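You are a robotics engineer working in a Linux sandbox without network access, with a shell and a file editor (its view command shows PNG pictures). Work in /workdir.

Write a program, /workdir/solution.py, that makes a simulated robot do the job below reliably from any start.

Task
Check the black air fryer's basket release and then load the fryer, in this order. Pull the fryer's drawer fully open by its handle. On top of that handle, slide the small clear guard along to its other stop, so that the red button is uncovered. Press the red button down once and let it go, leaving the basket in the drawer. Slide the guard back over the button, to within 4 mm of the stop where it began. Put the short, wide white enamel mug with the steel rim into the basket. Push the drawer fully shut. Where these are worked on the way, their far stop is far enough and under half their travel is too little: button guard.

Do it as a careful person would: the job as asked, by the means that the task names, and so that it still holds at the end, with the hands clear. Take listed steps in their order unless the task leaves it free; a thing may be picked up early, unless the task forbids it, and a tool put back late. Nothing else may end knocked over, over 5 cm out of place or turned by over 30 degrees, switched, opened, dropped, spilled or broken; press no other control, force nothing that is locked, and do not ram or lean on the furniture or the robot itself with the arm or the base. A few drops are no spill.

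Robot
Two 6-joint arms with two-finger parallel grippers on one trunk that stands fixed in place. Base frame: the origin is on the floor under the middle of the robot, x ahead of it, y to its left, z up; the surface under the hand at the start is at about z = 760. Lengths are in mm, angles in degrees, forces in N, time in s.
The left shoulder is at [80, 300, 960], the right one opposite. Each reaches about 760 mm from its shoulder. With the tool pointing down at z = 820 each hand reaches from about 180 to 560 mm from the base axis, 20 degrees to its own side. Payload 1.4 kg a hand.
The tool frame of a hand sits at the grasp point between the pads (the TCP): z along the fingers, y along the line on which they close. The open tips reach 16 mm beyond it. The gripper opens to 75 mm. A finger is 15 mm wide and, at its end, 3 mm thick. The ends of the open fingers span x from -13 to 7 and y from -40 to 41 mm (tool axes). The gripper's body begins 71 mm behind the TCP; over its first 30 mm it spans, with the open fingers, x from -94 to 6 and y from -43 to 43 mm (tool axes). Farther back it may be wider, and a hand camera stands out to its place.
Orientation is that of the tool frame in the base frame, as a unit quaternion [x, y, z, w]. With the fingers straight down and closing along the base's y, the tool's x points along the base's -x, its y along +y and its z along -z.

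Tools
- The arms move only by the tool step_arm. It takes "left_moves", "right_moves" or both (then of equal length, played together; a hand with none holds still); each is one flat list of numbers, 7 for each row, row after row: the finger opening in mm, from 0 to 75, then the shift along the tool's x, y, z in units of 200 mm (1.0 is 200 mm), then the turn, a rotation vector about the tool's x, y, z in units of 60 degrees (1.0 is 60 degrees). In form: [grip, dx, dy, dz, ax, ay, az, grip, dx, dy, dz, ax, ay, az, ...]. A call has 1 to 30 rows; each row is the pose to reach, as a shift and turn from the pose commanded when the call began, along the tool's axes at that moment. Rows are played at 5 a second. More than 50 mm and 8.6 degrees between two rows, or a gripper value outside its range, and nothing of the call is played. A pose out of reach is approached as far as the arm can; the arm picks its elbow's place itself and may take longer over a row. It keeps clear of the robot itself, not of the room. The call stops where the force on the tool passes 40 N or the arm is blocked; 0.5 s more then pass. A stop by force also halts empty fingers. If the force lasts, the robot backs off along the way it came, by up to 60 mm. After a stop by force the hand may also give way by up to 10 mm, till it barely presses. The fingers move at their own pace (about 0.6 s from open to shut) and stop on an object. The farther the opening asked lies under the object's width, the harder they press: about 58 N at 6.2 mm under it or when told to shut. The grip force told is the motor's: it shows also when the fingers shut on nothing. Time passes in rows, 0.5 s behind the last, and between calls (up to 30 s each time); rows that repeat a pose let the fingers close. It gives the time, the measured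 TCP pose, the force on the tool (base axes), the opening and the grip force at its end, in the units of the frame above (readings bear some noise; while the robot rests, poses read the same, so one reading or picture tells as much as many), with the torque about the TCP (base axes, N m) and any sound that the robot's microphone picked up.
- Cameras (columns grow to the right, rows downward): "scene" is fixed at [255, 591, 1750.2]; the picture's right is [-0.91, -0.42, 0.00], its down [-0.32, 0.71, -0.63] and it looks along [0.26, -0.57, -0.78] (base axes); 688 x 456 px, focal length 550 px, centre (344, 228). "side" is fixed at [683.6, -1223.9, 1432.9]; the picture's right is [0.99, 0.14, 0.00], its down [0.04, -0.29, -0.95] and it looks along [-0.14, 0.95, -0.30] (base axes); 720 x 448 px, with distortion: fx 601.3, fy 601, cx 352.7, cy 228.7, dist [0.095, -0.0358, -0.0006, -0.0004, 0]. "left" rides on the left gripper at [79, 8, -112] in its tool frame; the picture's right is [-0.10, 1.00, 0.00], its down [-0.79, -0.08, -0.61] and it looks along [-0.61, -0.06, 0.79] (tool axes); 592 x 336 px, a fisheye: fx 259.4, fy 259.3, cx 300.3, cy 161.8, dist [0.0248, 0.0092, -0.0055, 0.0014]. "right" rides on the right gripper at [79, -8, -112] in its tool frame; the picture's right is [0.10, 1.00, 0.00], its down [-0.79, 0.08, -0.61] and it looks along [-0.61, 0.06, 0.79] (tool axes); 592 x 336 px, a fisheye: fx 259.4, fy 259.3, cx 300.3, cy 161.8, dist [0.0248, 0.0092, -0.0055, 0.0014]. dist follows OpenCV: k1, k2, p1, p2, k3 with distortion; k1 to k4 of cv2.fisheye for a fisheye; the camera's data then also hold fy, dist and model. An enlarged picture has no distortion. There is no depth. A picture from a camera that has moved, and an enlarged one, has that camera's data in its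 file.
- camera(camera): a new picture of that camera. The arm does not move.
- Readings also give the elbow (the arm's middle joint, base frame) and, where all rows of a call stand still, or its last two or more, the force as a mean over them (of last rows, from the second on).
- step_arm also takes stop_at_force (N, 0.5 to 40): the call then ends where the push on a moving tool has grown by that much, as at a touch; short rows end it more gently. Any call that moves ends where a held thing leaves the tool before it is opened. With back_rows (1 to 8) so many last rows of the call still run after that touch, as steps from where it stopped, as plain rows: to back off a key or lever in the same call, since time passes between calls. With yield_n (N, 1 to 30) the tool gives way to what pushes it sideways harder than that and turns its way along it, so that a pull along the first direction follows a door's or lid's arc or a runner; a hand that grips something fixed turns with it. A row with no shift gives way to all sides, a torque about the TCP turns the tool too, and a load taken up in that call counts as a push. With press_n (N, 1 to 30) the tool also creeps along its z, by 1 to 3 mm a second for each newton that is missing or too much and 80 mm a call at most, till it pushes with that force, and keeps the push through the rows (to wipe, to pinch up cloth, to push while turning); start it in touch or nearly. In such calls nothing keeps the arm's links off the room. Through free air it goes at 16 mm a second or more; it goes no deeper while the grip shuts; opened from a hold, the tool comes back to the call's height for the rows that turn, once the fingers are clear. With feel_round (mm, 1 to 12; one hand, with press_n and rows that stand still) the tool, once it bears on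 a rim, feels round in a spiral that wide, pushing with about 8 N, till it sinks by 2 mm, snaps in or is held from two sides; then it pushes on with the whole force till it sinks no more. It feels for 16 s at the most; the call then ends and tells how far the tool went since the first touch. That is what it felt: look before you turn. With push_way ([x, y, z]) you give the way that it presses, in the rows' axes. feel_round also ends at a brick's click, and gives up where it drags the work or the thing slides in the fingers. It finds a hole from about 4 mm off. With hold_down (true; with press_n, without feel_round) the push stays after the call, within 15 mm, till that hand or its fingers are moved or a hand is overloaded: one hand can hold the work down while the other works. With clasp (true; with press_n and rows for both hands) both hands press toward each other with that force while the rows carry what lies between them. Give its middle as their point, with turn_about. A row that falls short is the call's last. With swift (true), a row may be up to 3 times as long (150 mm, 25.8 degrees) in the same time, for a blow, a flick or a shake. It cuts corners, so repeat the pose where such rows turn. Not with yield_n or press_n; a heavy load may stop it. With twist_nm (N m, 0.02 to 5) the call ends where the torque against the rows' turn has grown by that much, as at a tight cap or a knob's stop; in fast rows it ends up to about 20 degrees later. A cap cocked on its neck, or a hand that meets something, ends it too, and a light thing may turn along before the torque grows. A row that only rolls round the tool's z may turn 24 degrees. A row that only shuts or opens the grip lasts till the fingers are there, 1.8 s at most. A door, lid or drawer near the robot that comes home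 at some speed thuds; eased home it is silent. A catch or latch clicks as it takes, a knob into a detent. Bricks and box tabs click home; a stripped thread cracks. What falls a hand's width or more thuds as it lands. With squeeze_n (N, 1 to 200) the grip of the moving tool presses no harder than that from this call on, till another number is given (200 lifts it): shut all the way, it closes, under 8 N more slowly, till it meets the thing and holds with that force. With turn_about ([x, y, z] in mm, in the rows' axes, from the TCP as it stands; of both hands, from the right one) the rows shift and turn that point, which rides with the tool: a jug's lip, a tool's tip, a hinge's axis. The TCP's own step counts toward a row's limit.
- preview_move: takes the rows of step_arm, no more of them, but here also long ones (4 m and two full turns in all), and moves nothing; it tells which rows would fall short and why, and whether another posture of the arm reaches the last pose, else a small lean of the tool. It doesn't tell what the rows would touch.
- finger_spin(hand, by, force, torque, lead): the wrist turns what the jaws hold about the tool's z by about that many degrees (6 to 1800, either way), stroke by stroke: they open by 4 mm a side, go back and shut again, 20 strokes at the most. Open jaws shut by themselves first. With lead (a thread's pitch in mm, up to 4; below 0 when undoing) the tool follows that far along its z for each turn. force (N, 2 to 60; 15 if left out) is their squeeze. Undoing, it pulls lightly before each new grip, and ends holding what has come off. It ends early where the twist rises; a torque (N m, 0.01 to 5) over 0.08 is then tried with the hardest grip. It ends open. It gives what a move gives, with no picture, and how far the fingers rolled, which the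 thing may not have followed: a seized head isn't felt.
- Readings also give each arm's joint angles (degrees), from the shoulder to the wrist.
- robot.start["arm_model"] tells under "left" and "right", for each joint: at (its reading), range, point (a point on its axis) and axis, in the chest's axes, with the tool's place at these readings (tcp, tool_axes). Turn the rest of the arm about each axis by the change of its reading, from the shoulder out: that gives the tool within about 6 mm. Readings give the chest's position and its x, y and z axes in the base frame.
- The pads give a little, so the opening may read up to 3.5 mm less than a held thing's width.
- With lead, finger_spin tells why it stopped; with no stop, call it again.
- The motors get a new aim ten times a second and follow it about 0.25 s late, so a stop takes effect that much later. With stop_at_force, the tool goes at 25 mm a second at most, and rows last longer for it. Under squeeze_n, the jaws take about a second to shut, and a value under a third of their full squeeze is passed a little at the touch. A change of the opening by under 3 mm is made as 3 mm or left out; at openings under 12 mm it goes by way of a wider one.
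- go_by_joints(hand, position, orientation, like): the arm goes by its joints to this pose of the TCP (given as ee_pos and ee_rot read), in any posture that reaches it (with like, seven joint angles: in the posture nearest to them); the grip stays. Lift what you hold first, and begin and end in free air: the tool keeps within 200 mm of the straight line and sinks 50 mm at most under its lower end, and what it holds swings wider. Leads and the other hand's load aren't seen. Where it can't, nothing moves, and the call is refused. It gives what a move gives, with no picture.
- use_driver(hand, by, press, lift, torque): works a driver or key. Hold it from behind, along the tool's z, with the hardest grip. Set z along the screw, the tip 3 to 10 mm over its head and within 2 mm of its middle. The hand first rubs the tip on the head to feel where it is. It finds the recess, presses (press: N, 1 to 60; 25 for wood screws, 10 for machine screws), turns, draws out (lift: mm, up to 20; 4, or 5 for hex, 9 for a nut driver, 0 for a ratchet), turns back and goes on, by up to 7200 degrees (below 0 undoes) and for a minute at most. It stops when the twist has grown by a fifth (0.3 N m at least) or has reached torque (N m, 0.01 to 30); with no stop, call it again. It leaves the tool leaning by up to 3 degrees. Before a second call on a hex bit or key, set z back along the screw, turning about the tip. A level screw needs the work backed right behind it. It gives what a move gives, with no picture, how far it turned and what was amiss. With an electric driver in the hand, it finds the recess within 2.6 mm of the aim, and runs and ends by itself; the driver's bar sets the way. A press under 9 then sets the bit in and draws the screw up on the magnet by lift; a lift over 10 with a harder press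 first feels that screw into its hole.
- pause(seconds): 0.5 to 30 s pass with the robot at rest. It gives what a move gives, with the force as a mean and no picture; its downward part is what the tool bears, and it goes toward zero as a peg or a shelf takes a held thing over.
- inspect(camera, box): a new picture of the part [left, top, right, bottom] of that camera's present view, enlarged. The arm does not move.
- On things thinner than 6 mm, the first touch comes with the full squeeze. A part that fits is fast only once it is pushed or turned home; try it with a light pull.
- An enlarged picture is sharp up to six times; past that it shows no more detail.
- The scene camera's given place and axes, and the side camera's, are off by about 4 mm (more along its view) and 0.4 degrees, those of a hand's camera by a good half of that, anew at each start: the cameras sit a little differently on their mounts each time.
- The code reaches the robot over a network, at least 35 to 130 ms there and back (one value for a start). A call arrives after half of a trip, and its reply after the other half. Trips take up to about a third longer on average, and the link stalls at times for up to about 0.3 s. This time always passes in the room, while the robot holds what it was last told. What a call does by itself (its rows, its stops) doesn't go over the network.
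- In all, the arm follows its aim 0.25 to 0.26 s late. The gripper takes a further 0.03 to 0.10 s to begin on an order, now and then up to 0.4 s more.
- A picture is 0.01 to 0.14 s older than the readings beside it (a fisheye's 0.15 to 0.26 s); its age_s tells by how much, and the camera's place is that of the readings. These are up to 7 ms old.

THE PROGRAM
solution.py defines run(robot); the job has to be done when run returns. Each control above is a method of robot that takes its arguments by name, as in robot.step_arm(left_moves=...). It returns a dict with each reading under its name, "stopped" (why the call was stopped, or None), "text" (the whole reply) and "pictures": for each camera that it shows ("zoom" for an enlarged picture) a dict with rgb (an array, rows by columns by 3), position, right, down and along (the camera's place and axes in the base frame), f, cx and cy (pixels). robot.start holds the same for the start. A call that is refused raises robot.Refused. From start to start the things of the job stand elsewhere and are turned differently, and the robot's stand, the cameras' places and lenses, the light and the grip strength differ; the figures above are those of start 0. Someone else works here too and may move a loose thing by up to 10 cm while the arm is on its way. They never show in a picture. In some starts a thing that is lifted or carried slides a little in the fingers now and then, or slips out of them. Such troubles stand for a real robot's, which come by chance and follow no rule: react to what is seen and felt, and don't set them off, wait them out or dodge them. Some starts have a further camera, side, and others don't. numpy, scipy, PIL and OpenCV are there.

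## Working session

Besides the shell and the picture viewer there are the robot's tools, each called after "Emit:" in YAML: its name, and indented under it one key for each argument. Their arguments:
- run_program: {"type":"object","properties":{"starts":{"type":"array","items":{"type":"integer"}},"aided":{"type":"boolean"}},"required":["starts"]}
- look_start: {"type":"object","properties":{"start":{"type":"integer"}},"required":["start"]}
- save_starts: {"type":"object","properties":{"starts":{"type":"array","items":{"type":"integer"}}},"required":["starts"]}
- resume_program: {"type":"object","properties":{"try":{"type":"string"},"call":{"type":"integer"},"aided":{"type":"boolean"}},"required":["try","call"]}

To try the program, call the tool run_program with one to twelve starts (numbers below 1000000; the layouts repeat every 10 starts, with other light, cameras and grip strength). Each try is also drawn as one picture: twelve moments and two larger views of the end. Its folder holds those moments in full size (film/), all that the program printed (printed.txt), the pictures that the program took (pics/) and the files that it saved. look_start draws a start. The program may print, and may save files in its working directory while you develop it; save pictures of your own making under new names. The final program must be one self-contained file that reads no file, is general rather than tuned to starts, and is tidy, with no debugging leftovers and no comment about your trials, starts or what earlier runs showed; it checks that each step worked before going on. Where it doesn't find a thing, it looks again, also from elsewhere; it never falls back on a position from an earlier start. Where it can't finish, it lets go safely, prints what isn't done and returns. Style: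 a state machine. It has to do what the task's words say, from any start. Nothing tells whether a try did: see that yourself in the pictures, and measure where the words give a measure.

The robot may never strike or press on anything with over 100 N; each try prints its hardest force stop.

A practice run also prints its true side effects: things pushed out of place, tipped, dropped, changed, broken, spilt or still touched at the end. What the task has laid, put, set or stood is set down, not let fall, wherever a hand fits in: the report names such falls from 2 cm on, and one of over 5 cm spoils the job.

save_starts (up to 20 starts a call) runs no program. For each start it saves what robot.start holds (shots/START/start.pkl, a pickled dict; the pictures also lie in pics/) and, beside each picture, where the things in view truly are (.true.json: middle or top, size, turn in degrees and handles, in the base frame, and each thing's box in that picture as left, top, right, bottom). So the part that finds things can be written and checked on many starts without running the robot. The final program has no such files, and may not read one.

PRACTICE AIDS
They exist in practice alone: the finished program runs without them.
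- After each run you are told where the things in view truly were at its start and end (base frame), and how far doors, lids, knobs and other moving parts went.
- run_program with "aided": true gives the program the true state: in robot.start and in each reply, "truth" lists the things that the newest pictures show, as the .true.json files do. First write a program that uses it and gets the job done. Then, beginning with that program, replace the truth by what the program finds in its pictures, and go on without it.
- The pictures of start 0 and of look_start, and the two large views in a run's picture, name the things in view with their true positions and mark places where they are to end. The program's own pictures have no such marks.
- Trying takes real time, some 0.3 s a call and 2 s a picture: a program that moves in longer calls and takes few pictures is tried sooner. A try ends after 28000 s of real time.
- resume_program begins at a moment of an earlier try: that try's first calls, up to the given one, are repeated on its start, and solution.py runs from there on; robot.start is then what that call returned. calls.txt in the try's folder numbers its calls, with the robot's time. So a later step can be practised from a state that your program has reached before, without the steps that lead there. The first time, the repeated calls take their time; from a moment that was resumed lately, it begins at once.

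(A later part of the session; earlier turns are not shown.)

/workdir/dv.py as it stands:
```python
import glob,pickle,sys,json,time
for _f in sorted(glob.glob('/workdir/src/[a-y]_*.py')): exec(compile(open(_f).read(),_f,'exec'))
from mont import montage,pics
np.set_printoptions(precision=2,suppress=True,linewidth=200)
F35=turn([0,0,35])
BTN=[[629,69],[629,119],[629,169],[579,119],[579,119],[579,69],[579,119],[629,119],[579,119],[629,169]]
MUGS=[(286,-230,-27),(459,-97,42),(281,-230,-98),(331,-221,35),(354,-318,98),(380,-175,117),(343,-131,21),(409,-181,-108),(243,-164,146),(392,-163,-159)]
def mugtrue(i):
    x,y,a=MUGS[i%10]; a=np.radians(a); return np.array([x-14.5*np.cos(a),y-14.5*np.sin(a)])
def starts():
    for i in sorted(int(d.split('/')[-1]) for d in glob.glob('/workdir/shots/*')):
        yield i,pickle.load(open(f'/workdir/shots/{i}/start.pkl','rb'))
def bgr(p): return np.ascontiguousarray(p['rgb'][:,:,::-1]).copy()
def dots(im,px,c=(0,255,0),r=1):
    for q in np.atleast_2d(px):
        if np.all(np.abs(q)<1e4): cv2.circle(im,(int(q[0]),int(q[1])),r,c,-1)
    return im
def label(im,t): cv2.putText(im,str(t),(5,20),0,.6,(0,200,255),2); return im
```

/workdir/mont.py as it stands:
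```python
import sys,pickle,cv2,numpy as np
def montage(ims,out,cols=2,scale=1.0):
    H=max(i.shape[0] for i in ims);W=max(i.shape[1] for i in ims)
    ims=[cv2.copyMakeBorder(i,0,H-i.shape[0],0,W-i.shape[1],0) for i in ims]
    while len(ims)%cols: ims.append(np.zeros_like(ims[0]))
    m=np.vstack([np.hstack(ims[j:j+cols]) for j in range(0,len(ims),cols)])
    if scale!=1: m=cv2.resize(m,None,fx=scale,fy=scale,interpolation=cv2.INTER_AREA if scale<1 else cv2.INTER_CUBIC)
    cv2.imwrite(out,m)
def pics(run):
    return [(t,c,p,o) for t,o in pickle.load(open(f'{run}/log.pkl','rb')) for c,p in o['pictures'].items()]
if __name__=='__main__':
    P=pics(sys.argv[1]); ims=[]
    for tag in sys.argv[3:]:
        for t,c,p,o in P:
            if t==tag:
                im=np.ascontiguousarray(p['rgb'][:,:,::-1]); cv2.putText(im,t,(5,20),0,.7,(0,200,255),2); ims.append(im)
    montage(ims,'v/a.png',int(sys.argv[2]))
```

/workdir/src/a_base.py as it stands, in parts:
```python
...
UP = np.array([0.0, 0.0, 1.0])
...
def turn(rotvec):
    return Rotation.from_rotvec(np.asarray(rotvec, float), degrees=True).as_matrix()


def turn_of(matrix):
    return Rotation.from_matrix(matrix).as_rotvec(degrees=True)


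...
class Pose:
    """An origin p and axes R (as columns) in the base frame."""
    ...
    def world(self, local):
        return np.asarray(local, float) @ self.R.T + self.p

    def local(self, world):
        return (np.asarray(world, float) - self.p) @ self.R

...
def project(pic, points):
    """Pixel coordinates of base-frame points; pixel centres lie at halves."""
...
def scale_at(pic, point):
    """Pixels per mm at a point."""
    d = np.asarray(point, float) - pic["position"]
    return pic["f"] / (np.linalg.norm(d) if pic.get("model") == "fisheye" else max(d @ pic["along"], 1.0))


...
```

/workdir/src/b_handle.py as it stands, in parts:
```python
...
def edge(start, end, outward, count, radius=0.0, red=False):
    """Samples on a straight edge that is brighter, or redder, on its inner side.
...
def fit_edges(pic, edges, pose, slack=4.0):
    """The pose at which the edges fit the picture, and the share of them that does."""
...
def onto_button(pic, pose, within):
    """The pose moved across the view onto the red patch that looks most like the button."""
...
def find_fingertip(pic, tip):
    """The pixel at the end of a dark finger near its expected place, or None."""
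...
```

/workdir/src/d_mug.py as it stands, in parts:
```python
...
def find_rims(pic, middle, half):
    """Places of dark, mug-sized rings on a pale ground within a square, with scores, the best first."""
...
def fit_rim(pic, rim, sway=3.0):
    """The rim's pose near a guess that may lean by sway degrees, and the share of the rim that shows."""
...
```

View /workdir/runs/010_start6/film.png

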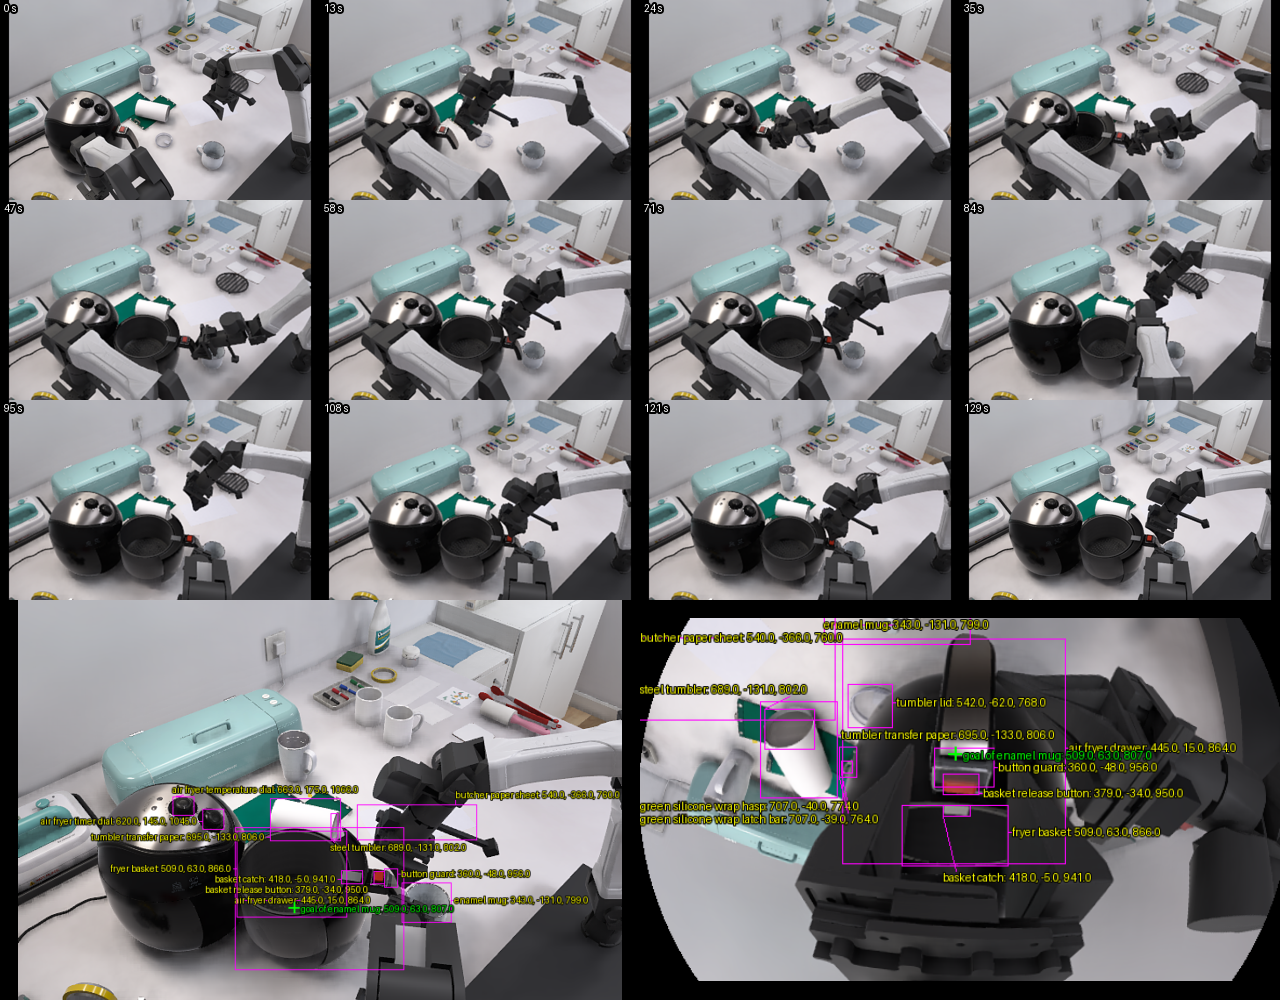

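```bash
cd /workdir && cat > show.py <<'E'
from dv import *
run=sys.argv[1]; run=glob.glob(f'runs/{run}*')[0]
L=pickle.load(open(run+'/log.pkl','rb'))
if len(sys.argv)==2:
    print(' '.join(f"{t}:{o['args'].get('camera','')[:2]}/{o['stack'][1]}" for t,o in L[1:] if o.get('pictures')))
else:
    ims=[label(bgr(list(L[int(k)][1]['pictures'].values())[0]),k) for k in sys.argv[4:]]
    montage(ims,'v/a.png',int(sys.argv[2]),float(sys.argv[3]))
E
python3 show.py 010; python3 show.py 010 3 .75 2 7 8 76 77 82 84 12 15
```

```text
1:le/calibrate 2:ri/calibrate 7:ri/look_mug 8:sc/run 11:ri/sight_handle 12:ri/sight_handle 15:ri/explore 52:ri/sight_handle 53:ri/sight_handle 57:ri/sight_handle 60:ri/sight_handle 73:ri/sight_handle 76:le/sight_handle 77:le/sight_handle 81:le/explore 84:le/explore 89:ri/sight_handle 94:ri/sight_handle 96:si/run 98:ri/sight_handle 100:ri/sight_handle 102:ri/sight_handle 104:ri/sight_handle 106:ri/sight_handle 108:ri/sight_handle 110:ri/sight_handle 112:ri/sight_handle 114:ri/sight_handle 116:ri/sight_handle 123:ri/sight_handleTraceback (most recent call last):
  File "/workdir/show.py", line 7, in <module>
    ims=[label(bgr(list(L[int(k)][1]['pictures'].values())[0]),k) for k in sys.argv[4:]]
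                   ~~~~~~~~~~~~~~~~~~~~~~~~~~~~~~~~~~~~~~~^^^
IndexError: list index out of range
```

```bash
cd /workdir && python3 show.py 010 3 .75 2 7 8 76 77 81 84 12 96
```

```text
(no output)
```

View /workdir/v/a.png

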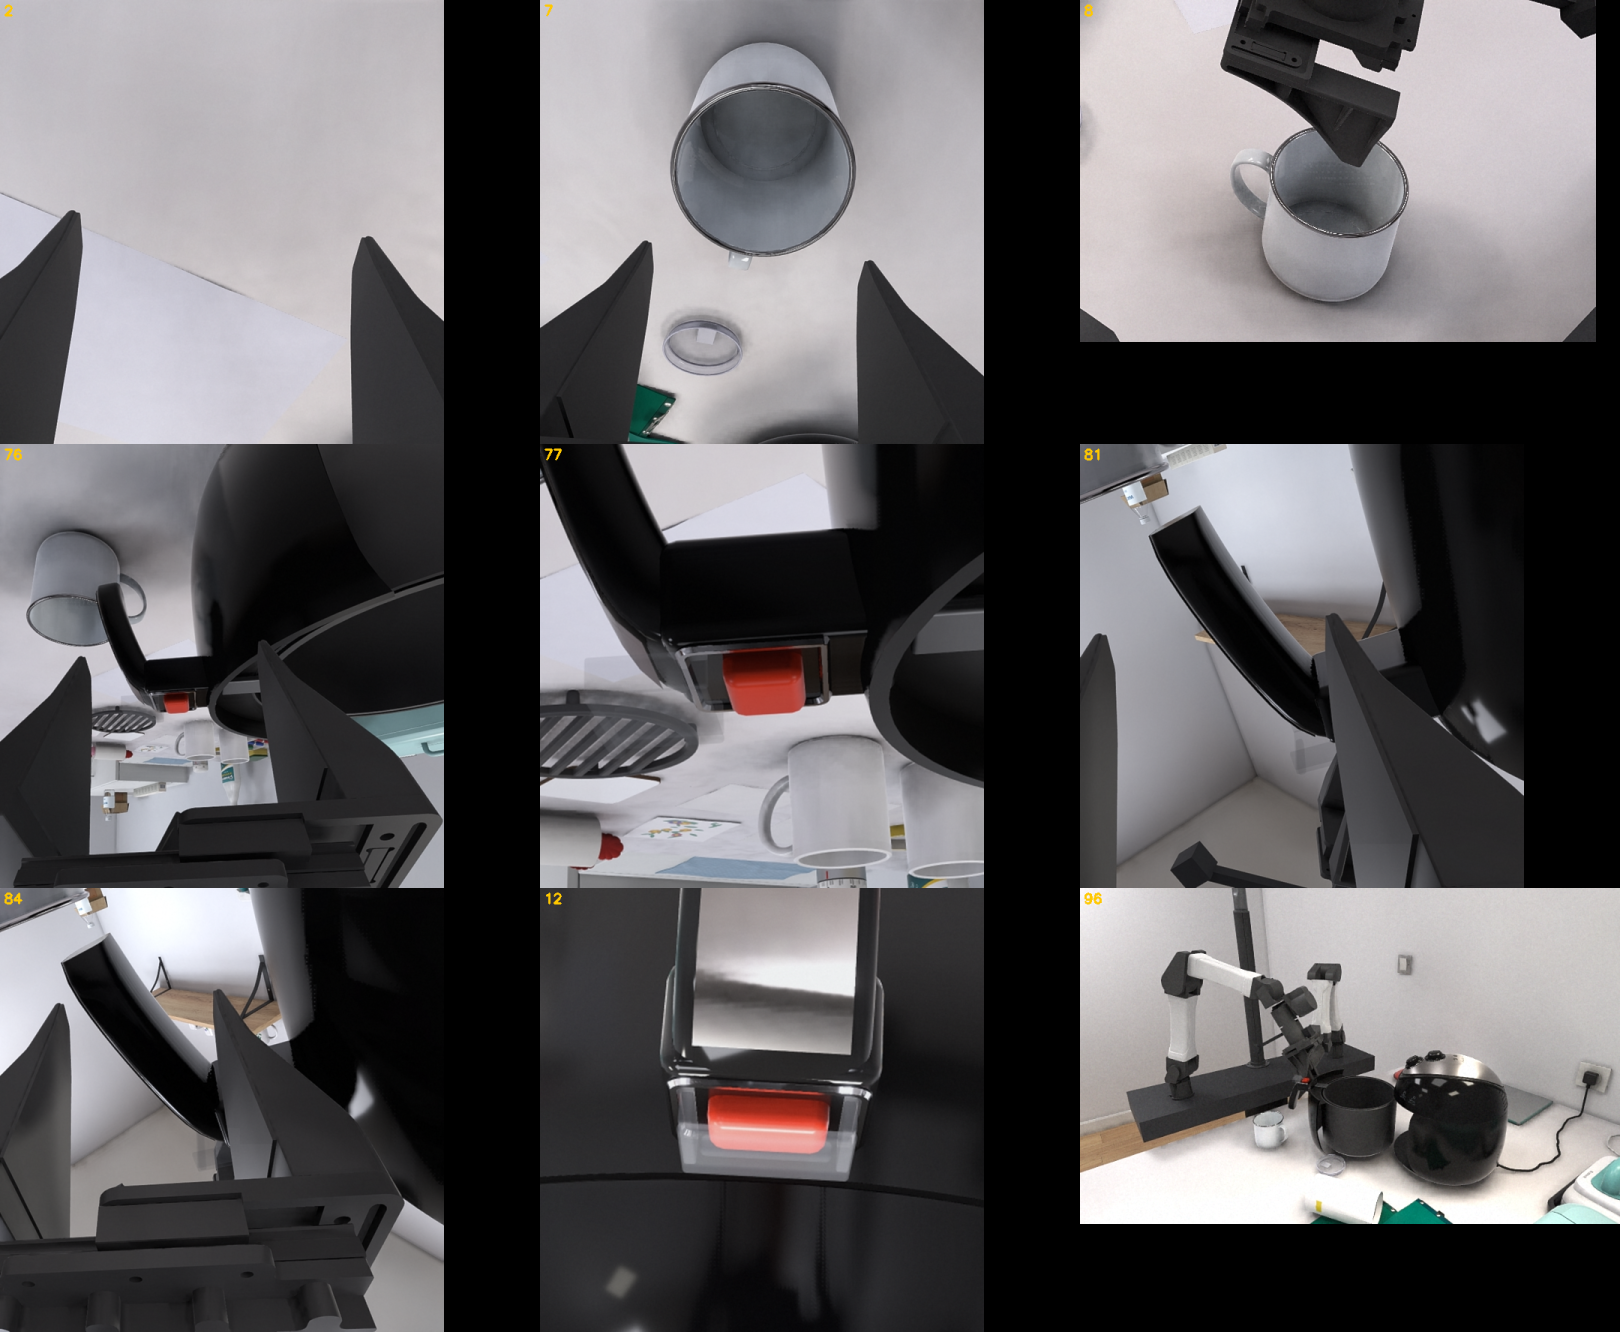

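```bash
cd /workdir && cat >> dv.py <<'E'
def log(run): return [o for t,o in pickle.load(open(glob.glob(f'/workdir/runs/{run}*')[0]+'/log.pkl','rb'))]
def pic_of(L,k): return list(L[k]['pictures'].values())[0]
def reading(L,k,h):
    while h+'_ee_pos' not in L[k]: k-=1
    return Pose(L[k][h+'_ee_pos'],Rotation.from_quat(L[k][h+'_ee_rot']).as_matrix())
def rectify(p,o,a,b,ra,rb,s,grid=10,gain=1):
    A,B=np.meshgrid(np.arange(ra[0],ra[1],1/s),np.arange(rb[1],rb[0],-1/s))
    uv=project(p,o+A[...,None]*a+B[...,None]*b).astype(np.float32)-.5
    im=cv2.remap(bgr(p),uv[...,0],uv[...,1],cv2.INTER_CUBIC); im=(255*(im/255.)**(1/gain)).astype(np.uint8)
    for x in range(int(np.ceil(ra[0]/grid))*grid,int(ra[1]),grid):
        px=int((x-ra[0])*s); im[:,px]=im[:,px]*.6+np.array([0,100,0]); cv2.putText(im,str(x),(px+1,10),0,.35,(0,255,255),1)
    for y in range(int(np.ceil(rb[0]/grid))*grid,int(rb[1]),grid):
        py=min(int((rb[1]-y)*s),im.shape[0]-1); im[py]=im[py]*.6+np.array([0,100,0]); cv2.putText(im,str(y),(1,py-1),0,.35,(0,255,255),1)
    return im
E
cat > t_grip.py <<'E'
from dv import *
L=log('010'); B=Pose([375,-29,955],F35)
E=np.vstack([edge([5.6*s,-7,-2],[5.6*s,7,-2],[s,0,0],8,2.0,red=True) for s in(-1,1)]+[edge([-4,-9.5,-2],[4,-9.5,-2],[0,-1,1],8,2.0,red=True)])
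p=pic_of(L,77); P,sh=fit_edges(p,E,onto_button(p,B,60)); print(B.local(P.p),turn_of(B.R.T@P.R),sh)
for k in (76,81,84): print(k,B.local(reading(L,k,'left').p))
ims=[]
for k in (76,81,84):
    ims.append(rectify(pic_of(L,k),P.world([0,16,0]),P.R[:,0],P.R[:,2],(-75,35),(-115,20),4.2,gain=2))
montage(ims,'v/a.png',3)
pic=pic_of(L,2); t=reading(L,2,'right')
for s in(-1,1):
    tip=t.world([5.6,s*38.7,16]); print(project(pic,tip),find_fingertip(pic,tip),scale_at(pic,tip))
E
python3 t_grip.py
```

```text
[-7.92 -0.37 15.95] [ 1.14 -0.34 -0.21] 1.0
76 [-6.63 82.41 27.5 ]
81 [-47.1   83.89 -51.7 ]
84 [-47.41  24.53 -51.4 ]
[109.95 296.69] [ 96.89 280.  ] 4.857768199356985
[478.43 329.01] [490.35 315.  ] 4.708439068913289
```

View /workdir/v/a.png

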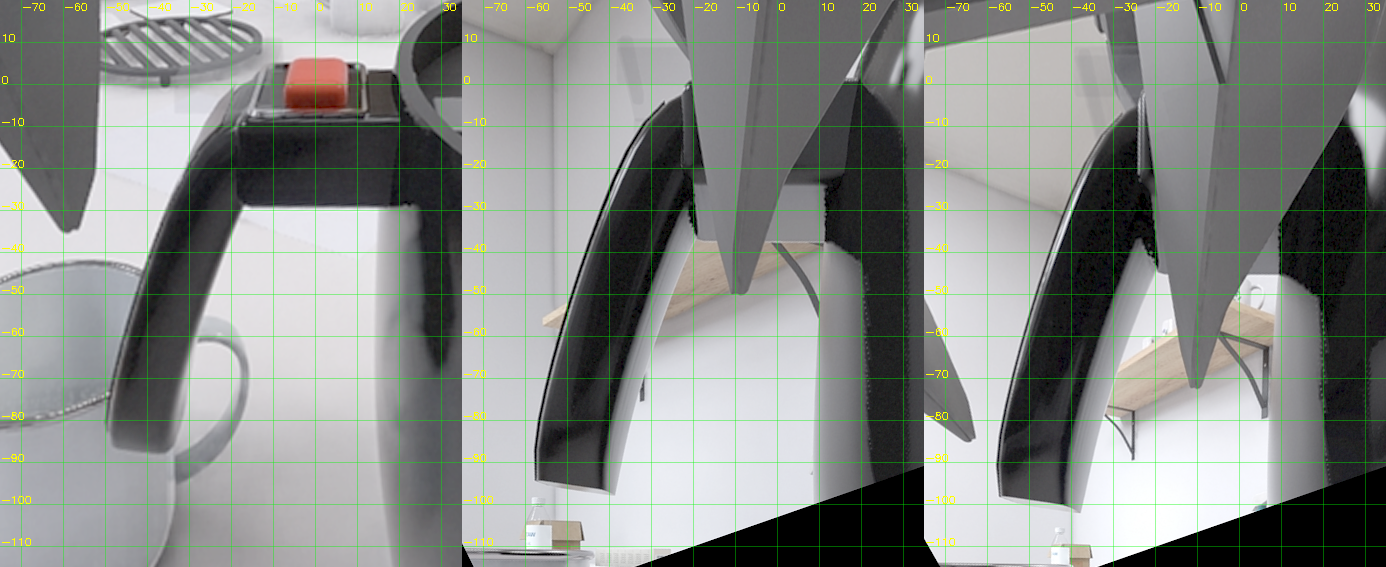

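```bash
cd /workdir && cat > t_mh.py <<'E'
from dv import *
L=log('010'); p=pic_of(L,8); m=np.r_[mugtrue(6),837]
b=find_rims(p,m,40)[0]; P,sh=fit_rim(p,Pose(b[1],turn([0,0,21])),1); print(b,P.p-m,sh)
d=P.R[:,0]
montage([rectify(p,P.p+s*P.R[:,1],d,UP,(20,85),(-85,10),7,gain=.6) for s in (5,)]+[rectify(pic_of(L,76),np.r_[mugtrue(6),837+16],d,UP,(-55,95),(-95,25),5,gain=1.2)],'v/a.png',2)
E
python3 t_mh.py
```

```text
(0.41861963272094727, array([ 325.46, -131.2 ,  837.  ])) [-23.75  40.31  52.15] 0.54140687
```

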